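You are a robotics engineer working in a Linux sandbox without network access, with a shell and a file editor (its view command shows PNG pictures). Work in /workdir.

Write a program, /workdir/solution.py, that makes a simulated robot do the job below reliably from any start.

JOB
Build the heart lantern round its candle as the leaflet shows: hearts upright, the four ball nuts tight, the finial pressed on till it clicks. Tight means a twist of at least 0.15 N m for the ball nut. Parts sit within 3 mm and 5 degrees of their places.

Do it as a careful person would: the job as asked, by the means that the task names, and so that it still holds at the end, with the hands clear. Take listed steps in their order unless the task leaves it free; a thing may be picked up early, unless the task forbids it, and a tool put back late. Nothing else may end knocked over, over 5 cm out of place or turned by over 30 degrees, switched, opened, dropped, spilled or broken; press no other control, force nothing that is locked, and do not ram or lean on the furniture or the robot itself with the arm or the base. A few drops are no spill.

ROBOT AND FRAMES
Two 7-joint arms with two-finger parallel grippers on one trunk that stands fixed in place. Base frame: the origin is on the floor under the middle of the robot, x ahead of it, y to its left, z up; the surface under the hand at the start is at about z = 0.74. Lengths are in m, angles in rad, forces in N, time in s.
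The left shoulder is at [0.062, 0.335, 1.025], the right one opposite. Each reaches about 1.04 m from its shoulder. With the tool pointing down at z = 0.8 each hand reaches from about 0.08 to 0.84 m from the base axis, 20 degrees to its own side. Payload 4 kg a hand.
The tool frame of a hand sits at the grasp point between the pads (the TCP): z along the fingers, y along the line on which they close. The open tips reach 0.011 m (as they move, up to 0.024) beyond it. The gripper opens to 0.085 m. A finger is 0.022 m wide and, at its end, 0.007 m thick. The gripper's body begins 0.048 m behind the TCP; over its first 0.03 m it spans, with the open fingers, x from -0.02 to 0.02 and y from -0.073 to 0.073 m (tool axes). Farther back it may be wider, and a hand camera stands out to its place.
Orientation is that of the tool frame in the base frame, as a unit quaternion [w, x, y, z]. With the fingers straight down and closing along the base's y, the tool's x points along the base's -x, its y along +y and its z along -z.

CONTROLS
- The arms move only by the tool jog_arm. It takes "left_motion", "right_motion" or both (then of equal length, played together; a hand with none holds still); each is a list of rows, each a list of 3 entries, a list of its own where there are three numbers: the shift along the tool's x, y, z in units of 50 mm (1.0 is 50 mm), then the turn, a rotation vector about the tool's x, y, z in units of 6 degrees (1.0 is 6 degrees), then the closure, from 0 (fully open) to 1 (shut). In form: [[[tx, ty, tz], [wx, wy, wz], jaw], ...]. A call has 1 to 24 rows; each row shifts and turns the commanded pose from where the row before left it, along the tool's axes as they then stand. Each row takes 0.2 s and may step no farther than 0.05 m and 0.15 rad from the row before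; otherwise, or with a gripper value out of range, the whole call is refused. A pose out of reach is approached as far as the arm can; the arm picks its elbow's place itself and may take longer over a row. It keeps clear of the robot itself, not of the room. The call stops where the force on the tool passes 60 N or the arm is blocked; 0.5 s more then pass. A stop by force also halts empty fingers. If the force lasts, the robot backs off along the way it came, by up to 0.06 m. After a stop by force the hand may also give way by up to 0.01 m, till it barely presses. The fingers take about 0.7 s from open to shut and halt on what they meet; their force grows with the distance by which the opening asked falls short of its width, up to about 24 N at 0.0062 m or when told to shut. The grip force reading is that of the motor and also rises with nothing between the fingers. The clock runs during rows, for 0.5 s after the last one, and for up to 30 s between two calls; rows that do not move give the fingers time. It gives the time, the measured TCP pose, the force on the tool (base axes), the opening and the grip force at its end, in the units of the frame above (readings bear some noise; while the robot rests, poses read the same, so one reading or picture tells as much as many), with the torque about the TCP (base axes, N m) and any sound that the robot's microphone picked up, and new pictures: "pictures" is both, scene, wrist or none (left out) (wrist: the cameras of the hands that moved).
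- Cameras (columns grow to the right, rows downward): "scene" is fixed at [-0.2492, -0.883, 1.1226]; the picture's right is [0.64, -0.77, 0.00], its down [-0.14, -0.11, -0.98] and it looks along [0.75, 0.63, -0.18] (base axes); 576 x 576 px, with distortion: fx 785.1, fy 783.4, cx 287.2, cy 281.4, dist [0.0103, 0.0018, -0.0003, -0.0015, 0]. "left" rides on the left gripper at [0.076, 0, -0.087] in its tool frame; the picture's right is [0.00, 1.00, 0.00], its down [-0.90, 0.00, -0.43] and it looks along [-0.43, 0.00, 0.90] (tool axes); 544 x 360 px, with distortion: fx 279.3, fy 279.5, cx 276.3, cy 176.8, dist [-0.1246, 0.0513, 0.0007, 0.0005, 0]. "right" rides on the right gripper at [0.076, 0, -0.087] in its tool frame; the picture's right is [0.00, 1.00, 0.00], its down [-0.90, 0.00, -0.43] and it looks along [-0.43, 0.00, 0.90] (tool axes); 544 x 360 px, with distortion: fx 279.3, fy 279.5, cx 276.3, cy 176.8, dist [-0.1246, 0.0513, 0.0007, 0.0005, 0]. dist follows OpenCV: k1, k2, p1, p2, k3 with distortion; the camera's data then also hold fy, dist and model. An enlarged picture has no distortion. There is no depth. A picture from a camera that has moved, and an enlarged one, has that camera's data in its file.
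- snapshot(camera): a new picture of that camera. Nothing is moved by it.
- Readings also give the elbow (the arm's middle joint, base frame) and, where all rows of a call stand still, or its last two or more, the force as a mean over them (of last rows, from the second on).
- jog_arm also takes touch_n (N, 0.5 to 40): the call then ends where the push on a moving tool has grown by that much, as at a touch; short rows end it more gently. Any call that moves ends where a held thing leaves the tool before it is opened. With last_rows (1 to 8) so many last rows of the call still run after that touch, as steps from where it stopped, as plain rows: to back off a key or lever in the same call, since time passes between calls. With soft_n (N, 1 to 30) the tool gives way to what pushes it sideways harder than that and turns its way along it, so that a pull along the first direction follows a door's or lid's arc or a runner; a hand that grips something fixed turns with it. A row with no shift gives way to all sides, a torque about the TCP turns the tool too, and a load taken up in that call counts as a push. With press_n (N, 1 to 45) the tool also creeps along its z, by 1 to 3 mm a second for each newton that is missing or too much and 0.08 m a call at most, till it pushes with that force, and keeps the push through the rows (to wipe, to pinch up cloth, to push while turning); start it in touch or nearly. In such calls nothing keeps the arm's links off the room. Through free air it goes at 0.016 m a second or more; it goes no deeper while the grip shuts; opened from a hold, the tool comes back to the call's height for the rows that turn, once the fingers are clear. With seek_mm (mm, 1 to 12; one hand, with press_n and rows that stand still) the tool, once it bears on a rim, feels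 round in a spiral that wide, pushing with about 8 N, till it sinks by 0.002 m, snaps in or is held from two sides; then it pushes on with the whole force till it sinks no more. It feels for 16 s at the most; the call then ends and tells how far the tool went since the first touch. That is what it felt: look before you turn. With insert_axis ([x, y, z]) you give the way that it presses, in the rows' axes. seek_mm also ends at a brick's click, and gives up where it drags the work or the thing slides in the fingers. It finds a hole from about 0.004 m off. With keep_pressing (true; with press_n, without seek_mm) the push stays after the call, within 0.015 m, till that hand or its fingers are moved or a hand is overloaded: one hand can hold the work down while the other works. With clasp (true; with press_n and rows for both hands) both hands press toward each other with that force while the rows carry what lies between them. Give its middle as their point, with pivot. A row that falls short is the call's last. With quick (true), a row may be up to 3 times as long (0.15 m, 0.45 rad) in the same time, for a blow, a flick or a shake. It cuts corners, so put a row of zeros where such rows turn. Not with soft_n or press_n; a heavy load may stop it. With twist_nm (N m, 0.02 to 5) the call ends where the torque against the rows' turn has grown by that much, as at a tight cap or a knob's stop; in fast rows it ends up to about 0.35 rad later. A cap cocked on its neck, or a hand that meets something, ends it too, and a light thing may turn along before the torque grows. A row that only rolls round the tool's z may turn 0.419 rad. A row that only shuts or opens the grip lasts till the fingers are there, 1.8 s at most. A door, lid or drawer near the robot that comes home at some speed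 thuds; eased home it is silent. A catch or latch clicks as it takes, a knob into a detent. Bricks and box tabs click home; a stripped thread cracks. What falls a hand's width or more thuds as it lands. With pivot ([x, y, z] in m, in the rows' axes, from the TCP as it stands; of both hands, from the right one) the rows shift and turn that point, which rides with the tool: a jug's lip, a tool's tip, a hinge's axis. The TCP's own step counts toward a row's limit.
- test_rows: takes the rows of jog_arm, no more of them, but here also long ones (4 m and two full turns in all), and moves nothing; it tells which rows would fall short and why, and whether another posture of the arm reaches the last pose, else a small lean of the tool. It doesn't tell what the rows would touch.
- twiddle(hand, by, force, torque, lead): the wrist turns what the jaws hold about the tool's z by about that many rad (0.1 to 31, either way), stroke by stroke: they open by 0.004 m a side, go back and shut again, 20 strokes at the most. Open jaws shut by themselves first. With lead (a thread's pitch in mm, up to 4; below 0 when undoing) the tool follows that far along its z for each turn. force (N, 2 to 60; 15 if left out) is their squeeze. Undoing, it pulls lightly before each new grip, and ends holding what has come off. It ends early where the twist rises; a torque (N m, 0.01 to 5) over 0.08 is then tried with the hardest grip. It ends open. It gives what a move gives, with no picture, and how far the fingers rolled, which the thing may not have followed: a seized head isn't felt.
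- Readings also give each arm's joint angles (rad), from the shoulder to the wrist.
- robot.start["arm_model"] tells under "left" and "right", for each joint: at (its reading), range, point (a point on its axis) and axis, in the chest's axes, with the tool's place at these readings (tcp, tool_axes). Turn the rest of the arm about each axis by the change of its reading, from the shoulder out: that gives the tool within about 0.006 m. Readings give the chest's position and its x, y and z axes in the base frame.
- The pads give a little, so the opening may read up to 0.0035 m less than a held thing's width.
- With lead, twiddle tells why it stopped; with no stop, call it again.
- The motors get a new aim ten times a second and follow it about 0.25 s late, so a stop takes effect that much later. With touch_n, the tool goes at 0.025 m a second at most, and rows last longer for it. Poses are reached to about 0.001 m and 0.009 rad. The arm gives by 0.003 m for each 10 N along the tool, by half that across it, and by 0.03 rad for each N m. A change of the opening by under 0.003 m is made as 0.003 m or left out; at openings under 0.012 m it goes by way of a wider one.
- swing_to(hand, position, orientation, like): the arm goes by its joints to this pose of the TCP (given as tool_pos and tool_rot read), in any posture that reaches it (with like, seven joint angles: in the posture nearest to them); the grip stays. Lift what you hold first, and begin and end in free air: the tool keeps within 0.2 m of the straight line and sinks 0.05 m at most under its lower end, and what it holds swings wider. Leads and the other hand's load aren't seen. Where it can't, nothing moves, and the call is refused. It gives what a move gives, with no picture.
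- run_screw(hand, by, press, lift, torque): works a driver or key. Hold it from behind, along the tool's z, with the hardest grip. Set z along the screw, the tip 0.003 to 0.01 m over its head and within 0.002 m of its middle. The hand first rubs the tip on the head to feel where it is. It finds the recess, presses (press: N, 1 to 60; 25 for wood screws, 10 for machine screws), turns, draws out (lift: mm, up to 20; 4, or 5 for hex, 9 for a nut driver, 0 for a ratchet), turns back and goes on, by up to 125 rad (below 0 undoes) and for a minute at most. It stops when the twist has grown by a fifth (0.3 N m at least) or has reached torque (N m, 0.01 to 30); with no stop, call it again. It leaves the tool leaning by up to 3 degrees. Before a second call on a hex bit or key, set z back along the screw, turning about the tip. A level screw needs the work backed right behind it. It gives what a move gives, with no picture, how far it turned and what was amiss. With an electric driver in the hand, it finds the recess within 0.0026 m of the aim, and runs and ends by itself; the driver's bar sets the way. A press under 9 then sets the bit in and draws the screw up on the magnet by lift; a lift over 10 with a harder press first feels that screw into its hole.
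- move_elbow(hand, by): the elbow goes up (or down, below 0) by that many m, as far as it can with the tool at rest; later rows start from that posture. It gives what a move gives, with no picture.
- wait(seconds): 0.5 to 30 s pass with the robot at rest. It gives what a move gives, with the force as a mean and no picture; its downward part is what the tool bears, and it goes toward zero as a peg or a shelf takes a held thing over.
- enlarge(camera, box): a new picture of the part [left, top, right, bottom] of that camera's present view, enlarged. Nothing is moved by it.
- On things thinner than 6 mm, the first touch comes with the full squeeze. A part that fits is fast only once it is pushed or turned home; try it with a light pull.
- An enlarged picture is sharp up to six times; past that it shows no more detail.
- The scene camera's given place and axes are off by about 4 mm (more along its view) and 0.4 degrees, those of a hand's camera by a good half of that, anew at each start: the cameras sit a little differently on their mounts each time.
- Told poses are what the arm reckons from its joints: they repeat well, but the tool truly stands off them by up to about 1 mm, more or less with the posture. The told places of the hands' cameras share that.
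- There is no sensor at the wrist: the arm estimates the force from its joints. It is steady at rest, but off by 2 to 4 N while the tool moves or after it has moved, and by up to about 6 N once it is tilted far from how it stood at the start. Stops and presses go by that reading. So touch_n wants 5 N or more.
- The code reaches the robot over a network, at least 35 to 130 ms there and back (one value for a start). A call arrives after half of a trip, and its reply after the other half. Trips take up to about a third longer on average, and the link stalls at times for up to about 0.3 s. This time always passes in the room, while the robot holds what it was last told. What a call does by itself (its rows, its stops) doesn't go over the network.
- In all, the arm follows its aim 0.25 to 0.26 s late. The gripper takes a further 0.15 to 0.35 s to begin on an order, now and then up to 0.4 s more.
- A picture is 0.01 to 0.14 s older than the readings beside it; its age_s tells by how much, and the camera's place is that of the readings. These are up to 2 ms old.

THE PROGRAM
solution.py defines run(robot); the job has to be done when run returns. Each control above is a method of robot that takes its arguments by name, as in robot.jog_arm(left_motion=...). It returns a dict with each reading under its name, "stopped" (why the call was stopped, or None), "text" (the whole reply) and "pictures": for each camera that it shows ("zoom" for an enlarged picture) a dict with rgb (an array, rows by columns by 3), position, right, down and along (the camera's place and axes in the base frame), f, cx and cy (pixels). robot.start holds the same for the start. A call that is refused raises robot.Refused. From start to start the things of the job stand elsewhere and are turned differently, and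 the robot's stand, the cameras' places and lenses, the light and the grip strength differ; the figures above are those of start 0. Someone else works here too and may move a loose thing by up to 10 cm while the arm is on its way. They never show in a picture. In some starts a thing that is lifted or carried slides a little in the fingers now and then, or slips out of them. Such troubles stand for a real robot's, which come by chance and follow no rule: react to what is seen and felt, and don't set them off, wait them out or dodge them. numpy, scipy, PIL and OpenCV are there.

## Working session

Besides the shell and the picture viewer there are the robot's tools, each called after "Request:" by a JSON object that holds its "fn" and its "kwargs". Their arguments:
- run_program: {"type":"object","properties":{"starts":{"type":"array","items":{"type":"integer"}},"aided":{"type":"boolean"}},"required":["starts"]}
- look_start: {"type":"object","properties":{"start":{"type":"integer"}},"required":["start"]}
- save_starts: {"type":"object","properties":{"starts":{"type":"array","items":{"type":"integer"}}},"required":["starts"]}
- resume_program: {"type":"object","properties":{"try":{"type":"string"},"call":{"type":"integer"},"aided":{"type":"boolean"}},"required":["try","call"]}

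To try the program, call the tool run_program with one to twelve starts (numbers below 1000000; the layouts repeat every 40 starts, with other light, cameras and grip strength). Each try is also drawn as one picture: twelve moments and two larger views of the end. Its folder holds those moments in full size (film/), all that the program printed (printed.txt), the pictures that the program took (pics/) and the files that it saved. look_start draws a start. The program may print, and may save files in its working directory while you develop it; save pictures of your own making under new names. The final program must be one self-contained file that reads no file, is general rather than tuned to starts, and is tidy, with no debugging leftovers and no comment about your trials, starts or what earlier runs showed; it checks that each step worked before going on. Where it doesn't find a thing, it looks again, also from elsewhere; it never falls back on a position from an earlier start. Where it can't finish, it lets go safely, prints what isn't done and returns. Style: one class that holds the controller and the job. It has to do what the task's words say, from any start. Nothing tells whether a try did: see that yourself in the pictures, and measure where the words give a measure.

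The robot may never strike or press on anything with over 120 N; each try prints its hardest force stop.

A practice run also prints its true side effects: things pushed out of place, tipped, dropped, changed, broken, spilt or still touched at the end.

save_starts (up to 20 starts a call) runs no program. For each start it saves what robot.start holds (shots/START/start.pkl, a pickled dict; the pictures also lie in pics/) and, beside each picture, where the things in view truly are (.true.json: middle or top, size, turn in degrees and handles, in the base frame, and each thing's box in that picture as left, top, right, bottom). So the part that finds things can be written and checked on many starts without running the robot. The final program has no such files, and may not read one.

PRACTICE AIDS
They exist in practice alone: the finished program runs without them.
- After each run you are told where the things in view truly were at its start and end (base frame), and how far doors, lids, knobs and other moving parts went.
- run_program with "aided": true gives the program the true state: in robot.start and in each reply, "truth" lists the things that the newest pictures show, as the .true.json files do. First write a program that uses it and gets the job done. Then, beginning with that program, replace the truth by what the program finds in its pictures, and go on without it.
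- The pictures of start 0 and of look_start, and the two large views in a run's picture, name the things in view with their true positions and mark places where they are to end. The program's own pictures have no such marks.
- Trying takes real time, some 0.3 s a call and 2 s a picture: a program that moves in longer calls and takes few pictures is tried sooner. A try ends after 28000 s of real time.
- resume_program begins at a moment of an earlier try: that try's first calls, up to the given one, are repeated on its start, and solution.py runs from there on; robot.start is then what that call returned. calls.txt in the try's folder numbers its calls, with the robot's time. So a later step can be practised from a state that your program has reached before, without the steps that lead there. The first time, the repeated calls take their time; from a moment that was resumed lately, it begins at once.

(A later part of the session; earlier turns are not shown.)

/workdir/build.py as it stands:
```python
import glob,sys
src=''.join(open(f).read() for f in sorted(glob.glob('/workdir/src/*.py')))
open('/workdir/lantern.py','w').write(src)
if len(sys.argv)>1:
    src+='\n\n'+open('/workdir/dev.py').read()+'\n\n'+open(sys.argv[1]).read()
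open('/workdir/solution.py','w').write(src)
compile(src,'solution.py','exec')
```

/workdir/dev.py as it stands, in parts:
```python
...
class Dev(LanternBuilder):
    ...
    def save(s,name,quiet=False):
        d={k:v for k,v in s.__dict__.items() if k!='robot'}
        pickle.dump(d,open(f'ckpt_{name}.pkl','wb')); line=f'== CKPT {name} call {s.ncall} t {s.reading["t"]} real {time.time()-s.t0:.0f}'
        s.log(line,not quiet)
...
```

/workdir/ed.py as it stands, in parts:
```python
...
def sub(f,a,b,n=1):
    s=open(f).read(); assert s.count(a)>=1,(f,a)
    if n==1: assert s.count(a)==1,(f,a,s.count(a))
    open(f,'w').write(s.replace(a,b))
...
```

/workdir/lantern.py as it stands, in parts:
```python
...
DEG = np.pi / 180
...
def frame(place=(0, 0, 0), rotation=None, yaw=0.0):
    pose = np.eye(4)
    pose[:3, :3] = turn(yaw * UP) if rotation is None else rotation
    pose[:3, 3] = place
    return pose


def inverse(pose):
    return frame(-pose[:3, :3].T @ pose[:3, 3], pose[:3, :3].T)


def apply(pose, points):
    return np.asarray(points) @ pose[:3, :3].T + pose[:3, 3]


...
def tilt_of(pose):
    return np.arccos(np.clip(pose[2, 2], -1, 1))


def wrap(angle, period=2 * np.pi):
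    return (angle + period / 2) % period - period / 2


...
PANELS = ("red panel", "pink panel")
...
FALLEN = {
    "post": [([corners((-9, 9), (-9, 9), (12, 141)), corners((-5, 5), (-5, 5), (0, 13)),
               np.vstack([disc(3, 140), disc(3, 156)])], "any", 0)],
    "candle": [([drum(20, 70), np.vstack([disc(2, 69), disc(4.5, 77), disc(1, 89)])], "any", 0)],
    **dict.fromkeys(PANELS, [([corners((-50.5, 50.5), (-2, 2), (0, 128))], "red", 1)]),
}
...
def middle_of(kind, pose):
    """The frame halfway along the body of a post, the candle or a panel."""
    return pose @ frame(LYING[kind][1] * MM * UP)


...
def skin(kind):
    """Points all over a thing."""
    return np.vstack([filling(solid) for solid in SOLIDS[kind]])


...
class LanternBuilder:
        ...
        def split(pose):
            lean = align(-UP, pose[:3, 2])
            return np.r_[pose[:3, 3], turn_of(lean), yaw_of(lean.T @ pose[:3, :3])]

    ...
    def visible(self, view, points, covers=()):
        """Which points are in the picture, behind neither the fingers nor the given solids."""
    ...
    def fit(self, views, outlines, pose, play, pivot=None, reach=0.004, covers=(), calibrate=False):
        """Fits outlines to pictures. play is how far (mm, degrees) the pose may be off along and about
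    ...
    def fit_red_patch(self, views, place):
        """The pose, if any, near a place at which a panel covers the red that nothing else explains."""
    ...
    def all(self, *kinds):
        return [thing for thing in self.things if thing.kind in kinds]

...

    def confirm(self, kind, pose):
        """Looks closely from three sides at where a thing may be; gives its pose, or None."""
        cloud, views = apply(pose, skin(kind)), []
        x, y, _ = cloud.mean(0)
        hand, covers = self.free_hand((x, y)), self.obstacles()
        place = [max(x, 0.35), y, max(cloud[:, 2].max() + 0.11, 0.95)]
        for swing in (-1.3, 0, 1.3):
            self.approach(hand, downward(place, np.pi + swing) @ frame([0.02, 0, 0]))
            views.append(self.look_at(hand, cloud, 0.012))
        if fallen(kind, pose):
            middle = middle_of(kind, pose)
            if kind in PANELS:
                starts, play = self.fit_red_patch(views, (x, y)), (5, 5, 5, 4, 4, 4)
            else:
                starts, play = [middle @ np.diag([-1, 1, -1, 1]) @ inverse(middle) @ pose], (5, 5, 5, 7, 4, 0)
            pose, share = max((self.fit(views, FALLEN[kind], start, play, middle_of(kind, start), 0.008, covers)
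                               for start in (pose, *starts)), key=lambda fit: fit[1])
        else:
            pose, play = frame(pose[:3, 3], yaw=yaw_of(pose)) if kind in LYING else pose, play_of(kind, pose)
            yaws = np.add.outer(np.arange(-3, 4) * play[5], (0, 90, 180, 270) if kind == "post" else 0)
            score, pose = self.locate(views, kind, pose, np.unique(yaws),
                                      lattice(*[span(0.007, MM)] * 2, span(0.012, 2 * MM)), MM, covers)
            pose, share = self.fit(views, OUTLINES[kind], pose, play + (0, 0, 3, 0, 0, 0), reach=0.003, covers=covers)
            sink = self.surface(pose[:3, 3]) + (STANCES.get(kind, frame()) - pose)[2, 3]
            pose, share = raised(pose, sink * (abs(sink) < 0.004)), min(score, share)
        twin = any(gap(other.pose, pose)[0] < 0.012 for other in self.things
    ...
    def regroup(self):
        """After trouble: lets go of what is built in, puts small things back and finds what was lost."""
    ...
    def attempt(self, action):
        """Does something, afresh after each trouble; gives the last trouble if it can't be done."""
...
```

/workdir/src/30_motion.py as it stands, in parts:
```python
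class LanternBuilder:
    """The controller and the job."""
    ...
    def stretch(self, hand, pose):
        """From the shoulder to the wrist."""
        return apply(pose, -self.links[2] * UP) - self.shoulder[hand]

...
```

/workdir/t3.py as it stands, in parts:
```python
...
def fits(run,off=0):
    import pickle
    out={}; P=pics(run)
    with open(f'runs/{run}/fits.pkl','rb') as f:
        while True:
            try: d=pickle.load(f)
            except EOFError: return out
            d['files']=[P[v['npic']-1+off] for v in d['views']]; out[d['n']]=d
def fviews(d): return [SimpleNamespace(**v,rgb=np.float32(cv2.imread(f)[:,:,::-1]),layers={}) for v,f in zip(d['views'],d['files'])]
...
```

```bash
cd /workdir && cat > t51.py <<'EOF'
import t3,sys,time,glob,pickle
from lantern import *
S=t3.S
def brief(T): return f"({T[0,3]*1e3:.0f},{T[1,3]*1e3:.0f},{T[2,3]*1e3:.0f}) t{np.degrees(tilt_of(T)):.0f} head {np.degrees(np.arctan2(T[1,2],T[0,2])):.0f} roll {np.degrees(wrap(np.arctan2(T[2,0],T[2,1]),np.pi/2)):.1f}"
def kind_of(o):
    for k,v in FALLEN.items():
        if len(v[0][0])==len(o[0][0]) and all(a.shape==b.shape and np.allclose(a,b) for a,b in zip(v[0][0],o[0][0])) and len(o)==1: return k
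for f in sorted(glob.glob('runs/0[234]*/fits.pkl')):
    run=f.split('/')[1]
    if run<'027': continue
    try: F=t3.fits(run)
    except Exception as e: print(run,'ERR',e); continue
    last=None
    for n,d in F.items():
        k=kind_of(d['outlines'])
        if not k or len(d['views'])!=3 or d['out'][1]<0.6: continue
        views=t3.fviews(d); p=d['out'][0]
        seen=np.mean([S.visible(v,apply(p,skin(k)),d['covers']).mean() for v in views])
        line=f"{run} {n} {k} {brief(p)} q{d['out'][1]:.2f} seen {seen:.2f}"
        if k in('post','candle'):
            rs=[S.fit(views,d['outlines'],st,(5,5,5,7,7,12*(k=='post')),middle_of(k,st),0.008,d['covers']) for st in [d['pose']@frame(yaw=r*DEG) for r in (0,-25,25)]]
            line+=' | '+' | '.join(f"{brief(a)} {b:.2f}" for a,b in rs)
        print(line)
EOF
python3 t51.py 2>&1 | cut -c1-260
```

```text
033_start41 18 post (549,284,774) t90 head -90 roll -2.8 q0.80 seen 0.79 | (549,284,774) t90 head -90 roll -2.9 0.81 | (549,284,774) t90 head -90 roll -3.0 0.81 | (547,284,761) t88 head -89 roll -0.8 0.82
033_start41 19 post (550,131,775) t95 head 91 roll 1.4 q0.73 seen 0.80 | (550,131,774) t90 head 90 roll 3.0 0.77 | (549,131,766) t92 head 91 roll 0.4 0.77 | (550,131,774) t90 head 90 roll 3.0 0.76
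033_start42 17 post (508,387,777) t95 head -91 roll -1.9 q0.68 seen 0.81 | (508,387,775) t90 head -90 roll -3.2 0.75 | (508,387,781) t90 head -90 roll -11.1 0.74 | (505,387,767) t90 head -90 roll -7.6 0.77
033_start42 18 post (507,234,776) t95 head 91 roll 1.8 q0.76 seen 0.81 | (507,235,775) t90 head 90 roll 3.2 0.81 | (505,234,762) t90 head 90 roll 2.2 0.87 | (507,235,775) t90 head 90 roll 3.2 0.83
033_start45 9 red panel (509,-160,741) t90 head 10 roll 0.3 q0.86 seen 0.83
033_start45 10 red panel (635,-139,741) t90 head -170 roll -0.3 q0.86 seen 0.83
033_start45 13 red panel (618,-134,741) t90 head -167 roll -0.1 q0.85 seen 0.83
033_start45 14 red panel (493,-163,741) t90 head 13 roll 0.1 q0.85 seen 0.83
033_start45 17 red panel (476,-158,741) t90 head 11 roll 0.1 q0.86 seen 0.82
033_start45 18 red panel (602,-135,741) t90 head -169 roll -0.1 q0.86 seen 0.82
033_start45 21 red panel (582,-125,741) t90 head -163 roll 0.0 q0.81 seen 0.82
033_start45 22 red panel (460,-162,741) t90 head 17 roll -0.0 q0.81 seen 0.82
033_start45 23 red panel (459,-156,741) t90 head 14 roll -0.1 q0.82 seen 0.82
033_start45 24 red panel (583,-125,741) t90 head -166 roll 0.1 q0.82 seen 0.82
033_start46 12 candle (514,279,776) t90 head 180 roll 0.2 q0.95 seen 0.82 | (514,279,776) t90 head 180 roll 0.2 0.95 | (514,279,776) t90 head 180 roll -24.8 0.95 | (514,279,776) t90 head 180 roll 25.2 0.95
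033_start46 13 candle (444,279,776) t90 head -0 roll -0.2 q0.86 seen 0.75 | (444,279,776) t90 head -0 roll -0.2 0.86 | (444,279,776) t90 head -0 roll -25.2 0.86 | (444,279,776) t90 head -0 roll 24.8 0.86
033_start48 11 red panel (521,-170,742) t90 head 7 roll -0.1 q0.95 seen 0.83
033_start48 12 red panel (648,-154,742) t90 head -173 roll 0.1 q0.95 seen 0.83
033_start48 15 red panel (503,-170,742) t90 head 7 roll -1.1 q0.76 seen 0.81
033_start48 16 red panel (630,-154,742) t90 head -173 roll 1.1 q0.76 seen 0.81
033_start48 21 red panel (593,-150,741) t90 head -172 roll 0.4 q0.95 seen 0.83
033_start48 22 red panel (467,-168,742) t90 head 8 roll -0.4 q0.95 seen 0.83
033_start48 23 red panel (468,-163,741) t90 head 5 roll -0.6 q0.94 seen 0.80
033_start48 24 red panel (595,-151,741) t90 head -175 roll 0.6 q0.94 seen 0.80
033_start57 10 red panel (509,-165,742) t90 head 9 roll -0.0 q0.94 seen 0.82
033_start57 11 red panel (635,-145,741) t90 head -171 roll 0.0 q0.94 seen 0.82
033_start57 16 red panel (476,-164,741) t90 head 9 roll 0.3 q0.91 seen 0.83
033_start57 17 red panel (602,-143,741) t90 head -171 roll -0.3 q0.91 seen 0.83
033_start57 20 red panel (586,-140,740) t90 head -171 roll 0.2 q0.95 seen 0.69
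033_start57 21 red panel (460,-161,741) t90 head 9 roll -0.2 q0.95 seen 0.69
033_start57 22 red panel (458,-153,742) t90 head 5 roll 0.6 q0.86 seen 0.83
033_start57 23 red panel (585,-141,742) t90 head -175 roll -0.6 q0.86 seen 0.83
033_start59 13 red panel (510,-200,741) t90 head 9 roll 0.3 q0.86 seen 0.83
033_start59 14 red panel (636,-179,741) t90 head -171 roll -0.3 q0.86 seen 0.83
033_start59 19 red panel (477,-198,742) t90 head 9 roll 0.6 q0.86 seen 0.83
033_start59 20 red panel (603,-177,741) t90 head -171 roll -0.6 q0.86 seen 0.83
033_start59 23 red panel (585,-176,741) t90 head -170 roll -0.1 q0.96 seen 0.83
033_start59 24 red panel (459,-197,741) t90 head 10 roll 0.1 q0.96 seen 0.83
033_start59 25 red panel (460,-198,741) t90 head 10 roll -0.0 q0.96 seen 0.83
033_start59 26 red panel (586,-175,741) t90 head -170 roll 0.0 q0.96 seen 0.83
035_start121 26 red panel (577,-199,741) t81 head 94 roll -0.4 q0.78 seen 0.97
035_start121 27 red panel (568,-73,762) t99 head -86 roll 0.4 q0.78 seen 0.97
035_start121 30 red panel (520,-202,742) t81 head 87 roll -1.9 q0.91 seen 0.91
035_start121 31 red panel (527,-75,761) t99 head -93 roll 1.9 q0.91 seen 0.91
035_start121 32 red panel (479,-201,741) t81 head 87 roll -1.8 q0.94 seen 0.91
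035_start121 33 red panel (486,-75,761) t99 head -93 roll 1.8 q0.94 seen 0.91
035_start121 40 red panel (440,-71,766) t93 head -93 roll 15.4 q0.62 seen 0.63
035_start121 41 red panel (433,-198,760) t87 head 87 roll -15.4 q0.62 seen 0.63
035_start121 42 red panel (432,-199,743) t90 head 87 roll -2.5 q0.96 seen 0.83
035_start121 43 red panel (439,-71,743) t90 head -93 roll 2.5 q0.96 seen 0.83
035_start121 44 red panel (426,-71,743) t90 head -92 roll 2.2 q0.93 seen 0.85
035_start121 45 red panel (420,-199,743) t90 head 88 roll -2.2 q0.93 seen 0.85
035_start121 46 red panel (420,-71,744) t90 head -92 roll 3.0 q0.87 seen 0.87
035_start121 47 red panel (415,-199,744) t90 head 88 roll -3.0 q0.87 seen 0.87
035_start121 48 red panel (415,-198,742) t90 head 88 roll -2.0 q0.93 seen 0.83
035_start121 49 red panel (420,-71,742) t90 head -92 roll 2.0 q0.93 seen 0.83
035_start121 50 red panel (414,-199,743) t90 head 88 roll -2.6 q0.91 seen 0.87
035_start121 51 red panel (419,-71,743) t90 head -92 roll 2.6 q0.91 seen 0.87
035_start121 52 red panel (414,-198,743) t90 head 88 roll -2.4 q0.92 seen 0.84
035_start121 53 red panel (419,-70,743) t90 head -92 roll 2.4 q0.92 seen 0.84
035_start121 54 red panel (419,-71,744) t90 head -92 roll 2.8 q0.92 seen 0.87
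035_start121 55 red panel (414,-199,743) t90 head 88 roll -2.8 q0.92 seen 0.87
035_start121 56 red panel (418,-71,743) t90 head -92 roll 2.5 q0.92 seen 0.85
035_start121 57 red panel (414,-198,743) t90 head 88 roll -2.5 q0.92 seen 0.85
035_start121 58 red panel (417,-71,743) t90 head -92 roll 2.5 q0.90 seen 0.87
035_start121 59 red panel (413,-198,743) t90 head 88 roll -2.5 q0.90 seen 0.87
035_start121 60 red panel (413,-70,743) t90 head -92 roll 2.1 q0.92 seen 0.87
035_start121 61 red panel (408,-198,743) t90 head 88 roll -2.1 q0.92 seen 0.87
035_start121 62 red panel (408,-198,742) t90 head 88 roll -1.9 q0.92 seen 0.85
035_start121 63 red panel (413,-70,742) t90 head -92 roll 1.9 q0.92 seen 0.85
035_start121 64 red panel (413,-70,743) t90 head -92 roll 2.5 q0.91 seen 0.88
035_start121 65 red panel (408,-198,743) t90 head 88 roll -2.5 q0.91 seen 0.88
035_start121 66 red panel (413,-70,743) t90 head -92 roll 2.3 q0.91 seen 0.89
035_start121 67 red panel (408,-198,743) t90 head 88 roll -2.3 q0.91 seen 0.89
035_start121 68 red panel (413,-70,742) t90 head -92 roll 2.0 q0.92 seen 0.84
035_start121 69 red panel (408,-198,742) t90 head 88 roll -2.0 q0.92 seen 0.84
035_start121 70 red panel (413,-70,743) t90 head -92 roll 2.6 q0.92 seen 0.89
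035_start121 71 red panel (408,-198,743) t90 head 88 roll -2.6 q0.92 seen 0.89
035_start121 72 red panel (413,-70,744) t90 head -92 roll 2.9 q0.90 seen 0.89
035_start121 73 red panel (408,-198,743) t90 head 88 roll -2.9 q0.90 seen 0.89
035_start121 74 red panel (408,-198,743) t90 head 88 roll -2.6 q0.91 seen 0.88
035_start121 75 red panel (413,-70,743) t90 head -92 roll 2.6 q0.91 seen 0.88
035_start121 76 red panel (413,-70,743) t90 head -92 roll 2.5 q0.92 seen 0.87
035_start121 77 red panel (408,-198,743) t90 head 88 roll -2.5 q0.92 seen 0.87
035_start121 78 red panel (408,-198,743) t90 head 88 roll -2.8 q0.87 seen 0.89
035_start121 79 red panel (413,-70,744) t90 head -92 roll 2.8 q0.87 seen 0.89
035_start121 80 red panel (408,-198,743) t90 head 88 roll -2.5 q0.91 seen 0.86
035_start121 81 red panel (413,-70,743) t90 head -92 roll 2.5 q0.91 seen 0.86
035_start122 29 red panel (565,-100,740) t15 head 116 roll -0.1 q0.85 seen 0.87
035_start122 30 red panel (550,-70,863) t165 head -64 roll 0.1 q0.85 seen 0.87
035_start122 41 red panel (426,-93,765) t89 head -47 roll -5.9 q0.97 seen 1.00
035_start122 42 red panel (513,-187,767) t91 head 133 roll 5.9 q0.97 seen 1.00
035_start122 43 red panel (471,-207,770) t93 head 120 roll 3.2 q0.88 seen 0.94
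035_start122 44 red panel (407,-97,763) t87 head -60 roll -3.2 q0.88 seen 0.94
035_start122 45 red panel (365,-69,759) t97 head -74 roll 3.8 q0.94 seen 1.00
035_start122 46 red panel (400,-192,744) t83 head 106 roll -3.8 q0.94 seen 1.00
035_start122 47 red panel (393,-199,742) t90 head 105 roll -0.8 q0.88 seen 0.99
035_start122 48 red panel (360,-76,742) t90 head -75 roll 0.8 q0.88 seen 0.99
035_start122 70 red panel (747,-301,756) t86 head -88 roll -18.0 q0.97 seen 0.97
035_start122 71 red panel (751,-428,764) t94 head 92 roll 18.0 q0.97 seen 0.97
035_start122 72 red panel (781,-440,742) t90 head 103 roll -1.0 q0.93 seen 0.91
035_start122 73 red panel (752,-316,743) t90 head -77 roll 1.0 q0.93 seen 0.91
035_start122 74 red panel (785,-564,742) t90 head 92 roll -0.2 q0.86 seen 1.00
035_start122 75 red panel (781,-436,742) t90 head -88 roll 0.2 q0.86 seen 1.00
035_start122 76 red panel (682,-511,742) t90 head -105 roll 0.2 q0.86 seen 0.99
035_start122 77 red panel (649,-634,742) t90 head 75 roll -0.2 q0.86 seen 0.99
035_start122 78 red panel (531,-635,742) t90 head 76 roll -0.2 q0.86 seen 0.99
035_start122 79 red panel (562,-511,742) t90 head -104 roll 0.2 q0.86 seen 0.99
035_start122 80 red panel (439,-511,743) t90 head -103 roll 0.6 q0.79 seen 1.00
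035_start122 81 red panel (410,-636,742) t90 head 77 roll -0.6 q0.79 seen 1.00
035_start122 82 red panel (366,-411,742) t90 head -93 roll 1.1 q0.88 seen 1.00
035_start122 83 red panel (360,-538,743) t90 head 87 roll -1.1 q0.88 seen 1.00
035_start123 28 red panel (572,29,760) t96 head -50 roll -6.2 q0.88 seen 1.00
035_start123 29 red panel (655,-68,747) t84 head 130 roll 6.2 q0.88 seen 1.00
035_start123 30 red panel (614,70,742) t90 head -50 roll 1.1 q0.89 seen 0.96
035_start123 31 red panel (696,-28,742) t90 head 130 roll -1.1 q0.89 seen 0.96
035_start123 32 red panel (554,169,742) t90 head -30 roll -0.3 q0.85 seen 1.00
035_start123 33 red panel (664,105,742) t90 head 150 roll 0.3 q0.85 seen 1.00
035_start123 36 red panel (434,146,742) t90 head 0 roll -0.3 q0.72 seen 0.99
035_start123 37 red panel (562,147,742) t90 head -180 roll 0.3 q0.72 seen 0.99
035_start123 39 red panel (477,148,742) t90 head -179 roll -0.4 q0.79 seen 1.00
035_start123 40 red panel (349,145,742) t90 head 1 roll 0.4 q0.79 seen 1.00
035_start123 51 red panel (519,-80,791) t90 head 118 roll -38.8 q0.98 seen 0.94
035_start123 52 red panel (459,33,791) t90 head -62 roll 38.8 q0.98 seen 0.94
035_start124 28 red panel (554,-202,741) t81 head 92 roll -1.8 q0.89 seen 0.96
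035_start124 29 red panel (550,-76,762) t99 head -88 roll 1.8 q0.89 seen 0.96
035_start124 30 red panel (516,-219,742) t90 head 89 roll -1.7 q0.89 seen 0.91
035_start124 31 red panel (517,-91,742) t90 head -91 roll 1.7 q0.89 seen 0.91
035_start124 32 red panel (391,-231,742) t90 head 84 roll -1.5 q0.85 seen 0.96
035_start124 33 red panel (404,-104,742) t90 head -96 roll 1.5 q0.85 seen 0.96
035_start124 34 red panel (360,-231,742) t90 head 84 roll -1.3 q0.96 seen 1.00
035_start124 35 red panel (373,-104,742) t90 head -96 roll 1.3 q0.96 seen 1.00
035_start125 27 red panel (571,-62,741) t6 head 153 roll 1.4 q0.89 seen 0.97
035_start125 28 red panel (560,-56,868) t174 head -27 roll -1.4 q0.89 seen 0.97
035_start125 39 red panel (423,-96,758) t94 head -36 roll 7.6 q0.84 seen 1.00
035_start125 40 red panel (526,-171,748) t86 head 144 roll -7.6 q0.84 seen 1.00
035_start125 41 red panel (400,-86,743) t90 head -78 roll 0.2 q0.76 seen 0.99
035_start125 42 red panel (427,-211,742) t90 head 102 roll -0.2 q0.76 seen 0.99
035_start125 45 red panel (578,-58,762) t99 head -74 roll 1.1 q0.91 seen 0.97
035_start125 46 red panel (614,-179,741) t81 head 106 roll -1.1 q0.91 seen 0.97
035_start125 47 red panel (584,-201,742) t90 head 100 roll -0.7 q0.78 seen 0.99
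035_start125 48 red panel (561,-76,743) t90 head -80 roll 0.7 q0.78 seen 0.99
035_start125 49 red panel (460,-84,743) t90 head -90 roll 0.4 q0.78 seen 1.00
035_start125 50 red panel (461,-212,742) t90 head 90 roll -0.4 q0.78 seen 1.00
035_start125 51 red panel (424,-84,743) t90 head -97 roll 0.9 q0.73 seen 1.00
035_start125 52 red panel (408,-211,743) t90 head 83 roll -0.9 q0.73 seen 1.00
035_start125 63 red panel (668,-276,781) t91 head 177 roll 9.2 q0.82 seen 0.96
035_start125 64 red panel (540,-270,779) t89 head -3 roll -9.2 q0.82 seen 0.96
035_start125 65 red panel (610,-205,765) t90 head -179 roll 26.1 q0.93 seen 0.98
035_start125 66 red panel (482,-206,764) t90 head 1 roll -26.1 q0.93 seen 0.98
035_start125 67 red panel (449,-175,742) t90 head 1 roll 0.4 q0.78 seen 0.98
035_start125 68 red panel (577,-173,743) t90 head -179 roll -0.4 q0.78 seen 0.98
035_start125 69 red panel (478,-149,743) t90 head -177 roll 0.8 q0.86 seen 1.00
035_start125 70 red panel (351,-155,742) t90 head 3 roll -0.8 q0.86 seen 1.00
035_start126 8 post (454,275,771) t99 head -89 roll -1.8 q0.79 seen 1.00 | (454,275,771) t99 head -89 roll -1.9 0.79 | (454,275,771) t99 head -89 roll -1.9 0.79 | (454,275,771) t99 head -89 roll -1.9 0.79
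035_start126 9 post (457,124,748) t81 head 91 roll 1.8 q0.71 seen 1.00 | (457,124,748) t81 head 91 roll 1.9 0.70 | (457,124,748) t81 head 91 roll 1.8 0.71 | (457,124,748) t81 head 91 roll 1.9 0.71
035_start126 14 post (436,243,766) t96 head -30 roll 10.0 q0.90 seen 0.99 | (434,241,766) t96 head -30 roll -14.2 0.44 | (434,241,766) t96 head -30 roll -14.2 0.44 | (436,243,766) t96 head -30 roll 10.3 0.91
035_start126 15 post (567,167,750) t84 head 150 roll -10.2 q0.81 seen 0.99 | (566,165,749) t84 head 150 roll 14.1 0.44 | (567,167,750) t84 head 150 roll -10.4 0.81 | (566,165,749) t84 head 150 roll 14.2 0.43
035_start126 20 post (480,285,792) t108 head -80 roll -1.1 q0.92 seen 1.00 | (480,285,792) t108 head -80 roll -1.1 0.92 | (480,285,792) t108 head -80 roll -1.1 0.92 | (480,285,792) t108 head -80 roll -1.1 0.92
035_start126 21 post (504,142,746) t72 head 100 roll 1.1 q0.83 seen 1.00 | (504,142,745) t72 head 100 roll 1.1 0.83 | (504,142,746) t72 head 100 roll 1.1 0.83 | (504,142,745) t72 head 100 roll 1.1 0.83
035_start126 24 post (475,284,791) t108 head -50 roll -0.4 q0.90 seen 0.99 | (474,285,791) t107 head -50 roll -0.4 0.59 | (475,284,791) t108 head -50 roll -0.4 0.91 | (475,284,791) t108 head -50 roll -0.4 0.90
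035_start126 25 post (568,172,746) t73 head 130 roll 0.4 q0.84 seen 0.99 | (568,172,750) t81 head 129 roll 2.4 0.39 | (568,172,746) t73 head 130 roll 0.4 0.84 | (570,175,745) t77 head 131 roll 11.0 0.35
035_start126 28 post (431,244,766) t97 head -50 roll -10.9 q0.76 seen 1.00 | (431,244,766) t97 head -51 roll -12.6 0.63 | (431,244,766) t96 head -51 roll -11.7 0.73 | (432,245,766) t97 head -50 roll 4.7 0.90
035_start126 29 post (528,127,749) t84 head 130 roll 11.9 q0.64 seen 1.00 | (527,127,746) t78 head 128 roll 13.0 0.62 | (529,128,749) t84 head 130 roll -4.7 0.80 | (529,128,749) t83 head 130 roll -4.7 0.80
035_start126 32 post (504,294,775) t101 head -84 roll -0.0 q0.90 seen 1.00 | (504,294,775) t101 head -84 roll -0.1 0.90 | (504,294,775) t101 head -84 roll -0.1 0.89 | (504,294,775) t101 head -84 roll -0.0 0.90
035_start126 33 post (520,144,747) t80 head 96 roll 0.1 q0.81 seen 1.00 | (520,144,747) t80 head 96 roll 0.1 0.81 | (520,144,747) t80 head 96 roll 0.1 0.82 | (519,144,746) t79 head 96 roll 10.6 0.44
035_start126 35 post (568,412,761) t75 head -130 roll -2.5 q0.86 seen 0.74 | (568,412,761) t75 head -130 roll -2.5 0.86 | (567,414,760) t71 head -129 roll -17.7 0.66 | (568,412,761) t75 head -130 roll -2.5 0.86
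035_start126 36 post (472,300,800) t105 head 50 roll 2.6 q0.94 seen 0.74 | (472,300,800) t105 head 50 roll 2.6 0.94 | (472,299,800) t105 head 50 roll 2.6 0.94 | (471,301,801) t105 head 50 roll 19.4 0.72
035_start128 29 red panel (526,-68,762) t97 head -124 roll -4.2 q0.90 seen 0.98
035_start128 30 red panel (455,-174,746) t83 head 56 roll 4.2 q0.90 seen 0.98
035_start128 31 red panel (413,-213,742) t90 head 53 roll -1.7 q0.86 seen 0.91
035_start128 32 red panel (491,-111,742) t90 head -127 roll 1.7 q0.86 seen 0.91
035_start129 10 post (468,409,750) t90 head -179 roll 0.1 q0.94 seen 1.00 | (468,409,750) t90 head -179 roll 0.1 0.94 | (468,412,753) t90 head -179 roll -19.2 0.53 | (468,409,750) t90 head -179 roll 0.1 0.94
035_start129 11 post (315,406,749) t90 head 1 roll -0.1 q0.83 seen 1.00 | (315,408,752) t90 head 1 roll 19.1 0.53 | (315,406,749) t90 head 1 roll -0.2 0.83 | (315,408,752) t90 head 1 roll 16.5 0.60
035_start132 27 red panel (613,-48,742) t90 head 86 roll -1.4 q0.92 seen 0.99
035_start132 28 red panel (622,79,742) t90 head -94 roll 1.4 q0.92 seen 0.99
035_start139 15 post (638,79,748) t90 head -100 roll -0.7 q0.91 seen 0.97 | (638,79,748) t90 head -100 roll -0.7 0.91 | (638,79,748) t90 head -100 roll -4.0 0.87 | (638,79,748) t90 head -100 roll -0.7 0.91
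035_start139 16 post (612,-72,748) t90 head 80 roll 0.7 q0.83 seen 0.95 | (611,-71,748) t90 head 80 roll 4.0 0.78 | (611,-71,748) t90 head 80 roll 4.0 0.78 | (611,-71,748) t90 head 80 roll 4.0 0.78
035_start139 25 post (785,209,750) t90 head -117 roll -10.3 q0.71 seen 0.95 | (786,208,749) t90 head -117 roll -0.4 0.92 | (785,209,750) t90 head -117 roll -10.4 0.72 | (785,209,750) t90 head -117 roll -13.4 0.74
035_start139 26 post (715,73,750) t90 head 63 roll 13.3 q0.74 seen 0.95 | (715,73,750) t90 head 63 roll 10.2 0.62 | (715,73,750) t90 head 63 roll 13.4 0.75 | (715,73,750) t90 head 63 roll 10.2 0.63
037_start167 42 post (575,-19,767) t90 head 127 roll 0.2 q0.87 seen 0.79 | (575,-19,767) t90 head 127 roll 0.1 0.88 | (575,-19,767) t90 head 127 roll 0.1 0.87 | (575,-19,767) t90 head 127 roll 0.2 0.86
037_start167 43 post (482,102,767) t90 head -53 roll -0.2 q0.73 seen 0.78 | (481,102,766) t90 head -53 roll -8.6 0.51 | (482,102,767) t90 head -53 roll -0.1 0.73 | (484,103,758) t81 head -54 roll 2.4 0.35
038_start167 33 post (756,423,768) t98 head -1 roll 0.2 q0.68 seen 0.82 | (756,425,761) t95 head -2 roll 0.5 0.93 | (756,425,761) t95 head -2 roll 0.5 0.93 | (756,421,777) t100 head -0 roll 20.7 0.44
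038_start209 55 red panel (772,-318,772) t90 head 173 roll -0.6 q0.86 seen 0.94
038_start209 56 red panel (716,-259,779) t107 head 159 roll 0.1 q0.86 seen 1.00
038_start209 57 red panel (602,-216,741) t73 head -21 roll -0.1 q0.86 seen 1.00
038_start209 59 red panel (571,-186,742) t90 head -30 roll 0.5 q0.78 seen 0.99
038_start209 60 red panel (682,-250,742) t90 head 150 roll -0.5 q0.78 seen 0.99
038_start209 62 red panel (470,-141,742) t90 head -54 roll 1.2 q0.90 seen 0.99
038_start209 63 red panel (470,-141,742) t90 head -54 roll 1.2 q0.90 seen 0.99
038_start209 64 red panel (427,-239,742) t90 head 133 roll -1.1 q0.96 seen 0.98
038_start209 65 red panel (340,-146,742) t90 head -47 roll 1.1 q0.96 seen 0.98
038_start209 66 red panel (607,-17,752) t90 head -91 roll -10.9 q0.97 seen 0.97
038_start209 67 red panel (604,-145,752) t90 head 89 roll 11.0 q0.97 seen 0.97
038_start209 68 red panel (626,-196,742) t90 head 89 roll -0.5 q0.84 seen 1.00
038_start209 69 red panel (626,-196,742) t90 head 89 roll -0.4 q0.84 seen 1.00
038_start209 70 red panel (536,-241,742) t90 head 101 roll -0.7 q0.96 seen 0.99
038_start209 71 red panel (536,-241,742) t90 head 101 roll -0.7 q0.96 seen 0.99
038_start209 72 red panel (420,-240,742) t90 head 103 roll -0.6 q0.86 seen 0.99
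038_start209 73 red panel (420,-240,742) t90 head 103 roll -0.6 q0.86 seen 0.99
038_start209 74 red panel (345,-116,742) t90 head -72 roll 0.9 q0.96 seen 0.99
038_start209 75 red panel (345,-116,742) t90 head -72 roll 1.0 q0.96 seen 0.99
038_start215 31 post (587,202,764) t89 head -101 roll -0.1 q0.92 seen 0.94 | (587,202,764) t89 head -101 roll -0.8 0.92 | (582,198,738) t74 head -99 roll -18.4 0.46 | (587,202,764) t89 head -101 roll -0.8 0.92
038_start215 32 post (557,52,767) t91 head 79 roll 0.1 q0.86 seen 0.90 | (557,52,768) t91 head 79 roll 0.9 0.87 | (557,52,767) t91 head 79 roll 0.8 0.86 | (558,52,778) t104 head 81 roll 20.1 0.50
041_start212 49 post (789,225,738) t90 head -94 roll 0.0 q0.98 seen 0.06 | (790,225,739) t90 head -94 roll 10.1 0.98 | (791,224,752) t90 head -94 roll -14.7 0.94 | (792,224,744) t90 head -94 roll 31.2 0.97
041_start212 50 post (780,72,738) t90 head 86 roll -0.0 q0.98 seen 0.06 | (781,73,739) t90 head 86 roll -10.1 0.98 | (783,71,744) t90 head 86 roll -31.2 0.97 | (782,71,753) t90 head 87 roll 14.9 0.95
```

```bash
cd /workdir && cat ed.py && python3 - <<'EOF'
from ed import *
sub(F,'''            middle = middle_of(kind, pose)
            if kind in PANELS:
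                starts, play = self.fit_red_patch(views, (x, y)), (5, 5, 5, 4, 4, 4)
            else:
                starts, play = [middle @ np.diag([-1, 1, -1, 1]) @ inverse(middle) @ pose], (5, 5, 5, 7, 4, 0)
            pose, share = max((self.fit(views, FALLEN[kind], start, play, middle_of(kind, start), 0.008, covers)
                               for start in (pose, *starts)), key=lambda fit: fit[1])
''','''            pose, share = self.fit_fallen(views, kind, pose, covers)
''')
sub(F,'''    def confirm(self, kind, pose):
''','''    def fit_fallen(self, views, kind, pose, covers):
        """The pose of a fallen thing, which may lie either way round or rolled, and the share of it that was found."""
        middle = middle_of(kind, pose)
        ends = [pose, middle @ np.diag([-1, 1, -1, 1]) @ inverse(middle) @ pose]
        if kind in PANELS:
            starts, play = [pose, *self.fit_red_patch(views, middle[:2, 3])], (5, 5, 5, 4, 4, 4)
        elif kind == "post":
            starts, play = [end @ frame(yaw=roll * DEG) for end in ends for roll in (0, -22, 22)], (5, 5, 5, 7, 7, 12)
        else:
            starts, play = ends, (5, 5, 5, 7, 4, 0)
        pose, share = max((self.fit(views, FALLEN[kind], start, play, middle_of(kind, start), 0.008, covers)
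                           for start in starts), key=lambda fit: fit[1])
        in_view = np.mean([self.visible(view, apply(pose, skin(kind)), covers).mean() for view in views])
        return pose, share * (in_view > 0.4)

    def confirm(self, kind, pose):
''')
EOF
python3 build.py x_c.py && awk 'length>120' lantern.py | head; sed -n '/def fit_fallen/,/def hunt/p' src/50_find.py; cat x_c.py; sed -n 185,192p runs/041_start212/calls.txt | cut -c1-200
```

```text
import re
def sub(f,a,b,n=1):
    s=open(f).read(); assert s.count(a)>=1,(f,a)
    if n==1: assert s.count(a)==1,(f,a,s.count(a))
    open(f,'w').write(s.replace(a,b))
def between(f,a,b,new):
    s=open(f).read(); i=s.index(a); j=s.index(b,i) if b else len(s); open(f,'w').write(s[:i]+new+s[j:])
P="/workdir/src/75_panel.py"
H,K,M,V,F,G,J,T,R=['/workdir/src/%s.py'%n for n in '10_head 20_kit 30_motion 40_vision 50_find 60_handle 70_job 80_top 90_run'.split()]
    def fit_fallen(self, views, kind, pose, covers):
        """The pose of a fallen thing, which may lie either way round or rolled, and the share of it that was found."""
        middle = middle_of(kind, pose)
        ends = [pose, middle @ np.diag([-1, 1, -1, 1]) @ inverse(middle) @ pose]
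        if kind in PANELS:
            starts, play = [pose, *self.fit_red_patch(views, middle[:2, 3])], (5, 5, 5, 4, 4, 4)
        elif kind == "post":
            starts, play = [end @ frame(yaw=roll * DEG) for end in ends for roll in (0, -22, 22)], (5, 5, 5, 7, 7, 12)
        else:
            starts, play = ends, (5, 5, 5, 7, 4, 0)
        pose, share = max((self.fit(views, FALLEN[kind], start, play, middle_of(kind, start), 0.008, covers)
                           for start in starts), key=lambda fit: fit[1])
        in_view = np.mean([self.visible(view, apply(pose, skin(kind)), covers).mean() for view in views])
        return pose, share * (in_view > 0.4)

    def confirm(self, kind, pose):
        """Looks closely from three sides at where a thing may be; gives its pose, or None."""
        cloud, views = apply(pose, skin(kind)), []
        x, y, _ = cloud.mean(0)
        hand, covers = self.free_hand((x, y)), self.obstacles()
        place = [max(x, 0.35), y, max(cloud[:, 2].max() + 0.11, 0.95)]
        for swing in (-1.3, 0, 1.3):
            self.approach(hand, downward(place, np.pi + swing) @ frame([0.02, 0, 0]))
            views.append(self.look_at(hand, cloud, 0.012))
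        if fallen(kind, pose):
            pose, share = self.fit_fallen(views, kind, pose, covers)
        else:
            pose, play = frame(pose[:3, 3], yaw=yaw_of(pose)) if kind in LYING else pose, play_of(kind, pose)
            yaws = np.add.outer(np.arange(-3, 4) * play[5], (0, 90, 180, 270) if kind == "post" else 0)
            score, pose = self.locate(views, kind, pose, np.unique(yaws),
                                      lattice(*[span(0.007, MM)] * 2, span(0.012, 2 * MM)), MM, covers)
            pose, share = self.fit(views, OUTLINES[kind], pose, play + (0, 0, 3, 0, 0, 0), reach=0.003, covers=covers)
            sink = self.surface(pose[:3, 3]) + (STANCES.get(kind, frame()) - pose)[2, 3]
            pose, share = raised(pose, sink * (abs(sink) < 0.004)), min(score, share)
        twin = any(gap(other.pose, pose)[0] < 0.012 for other in self.things
                   if SOLIDS[other.kind] is SOLIDS[kind] and not other.lost)
        if share < (0.65 if fallen(kind, pose) else 0.5) or twin:
            return None
        return self.face_up(views, kind, pose) if kind in PANELS else pose

    def hunt(self, thing):
def run(robot):
    s=Dev(robot); s.verbose=False; s.maxt=3500
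    if stretch(s,'finding the parts','the finial'): print('DONE')
    s.attempt(s.withdraw); s.save('end')
185 284.5 s jog_arm
186 285.9 s jog_arm
187 287.0 s jog_arm
188 288.6 s jog_arm
189 293.2 s jog_arm
190 293.2 s snapshot
191 294.6 s jog_arm
192 297.6 s jog_arm
```

```bash
cd /workdir && cat > x_r.py <<'EOF'
def run(robot):
    s=Dev(robot,resume='041_start212/trouble2'); s.verbose=False; s.maxt=3500
    print(s.attempt(lambda: LanternBuilder.regroup(s)))
    if stretch(s,'post 4','post 4'): print('DONE')
    s.attempt(s.withdraw); s.save('end')
EOF
python3 build.py x_r.py
```

```text
(no output)
```

Request:
{"fn": "resume_program", "kwargs": {"try": "041_start212", "call": 190}}

```text
start 212: the program ran to its end; ended at 476 s after 88 calls; force stops 0; side effects: none; picture: runs/042_start212/film.png
truly, at the start (base frame, m): lantern base middle [0.588, -0.039, 0.749], turned -47.0 degrees; corner post middle [0.645, 0.394, 0.821], turned -86.0 degrees; red heart panel middle [0.658, -0.242, 0.807], turned -83.0 degrees; corner post middle [0.649, 0.336, 0.821], turned -86.0 degrees; pink heart panel middle [0.674, -0.369, 0.807], turned -83.0 degrees; corner post middle [0.652, 0.278, 0.821], turned -86.0 degrees; red heart panel middle [0.62, -0.376, 0.807], turned -83.0 degrees; corner post middle [0.656, 0.221, 0.821], turned -86.0 degrees; pink heart panel middle [0.603, -0.249, 0.807], turned -83.0 degrees; gold candle cup middle [0.556, 0.301, 0.769], turned -86.0 degrees; battery pillar candle middle [0.551, 0.381, 0.799], turned -86.0 degrees; lantern roof middle [0.48, -0.329, 0.787], turned -83.0 degrees; ball nut middle [0.563, 0.46, 0.751], turned -168.0 degrees; ball nut middle [0.455, 0.264, 0.766], turned -134.0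 degrees; ball nut middle [0.695, 0.437, 0.751], turned 164.0 degrees; ball nut middle [0.47, 0.126, 0.751], turned 104.0 degrees
truly, at the end (base frame, m): lantern base middle [0.501, 0.0, 0.749], turned -90.0 degrees; corner post middle [0.446, 0.054, 0.824], turned 90.0 degrees; red heart panel middle [0.658, -0.242, 0.807], turned -83.0 degrees; corner post middle [0.556, 0.055, 0.824], turned 1.0 degrees; pink heart panel middle [0.674, -0.369, 0.807], turned -83.0 degrees; corner post middle [0.556, -0.055, 0.824], turned -90.0 degrees; red heart panel middle [0.62, -0.376, 0.807], turned -83.0 degrees; corner post middle [0.446, -0.056, 0.824], turned -180.0 degrees; pink heart panel middle [0.603, -0.249, 0.807], turned -83.0 degrees; gold candle cup middle [0.501, 0.0, 0.759], turned -88.0 degrees; battery pillar candle middle [0.501, 0.001, 0.793], turned -116.0 degrees; lantern roof middle [0.48, -0.329, 0.787], turned -83.0 degrees; ball nut middle [0.563, 0.46, 0.751], turned -168.0 degrees; ball nut middle [0.455, 0.264, 0.766], turned -134.0 degrees; ball nut middle [0.695, 0.437, 0.751], turned 164.0 degrees; ball nut middle [0.376, 0.156, 0.751], turned 109.0 degrees
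  RECOVERED post #190-209 (482.6,119.7,966.3) y-55.4 t0.3 -> (439.2,84.5,764.1) y-32.8 t77.4
None
  RECOVERED post #240-259 (615.0,280.0,831.5) y120.0 t0.0 -> (614.3,279.6,831.5) y119.4 t0.0
DONE
== CKPT end call 278 t 476.4 real 302
```

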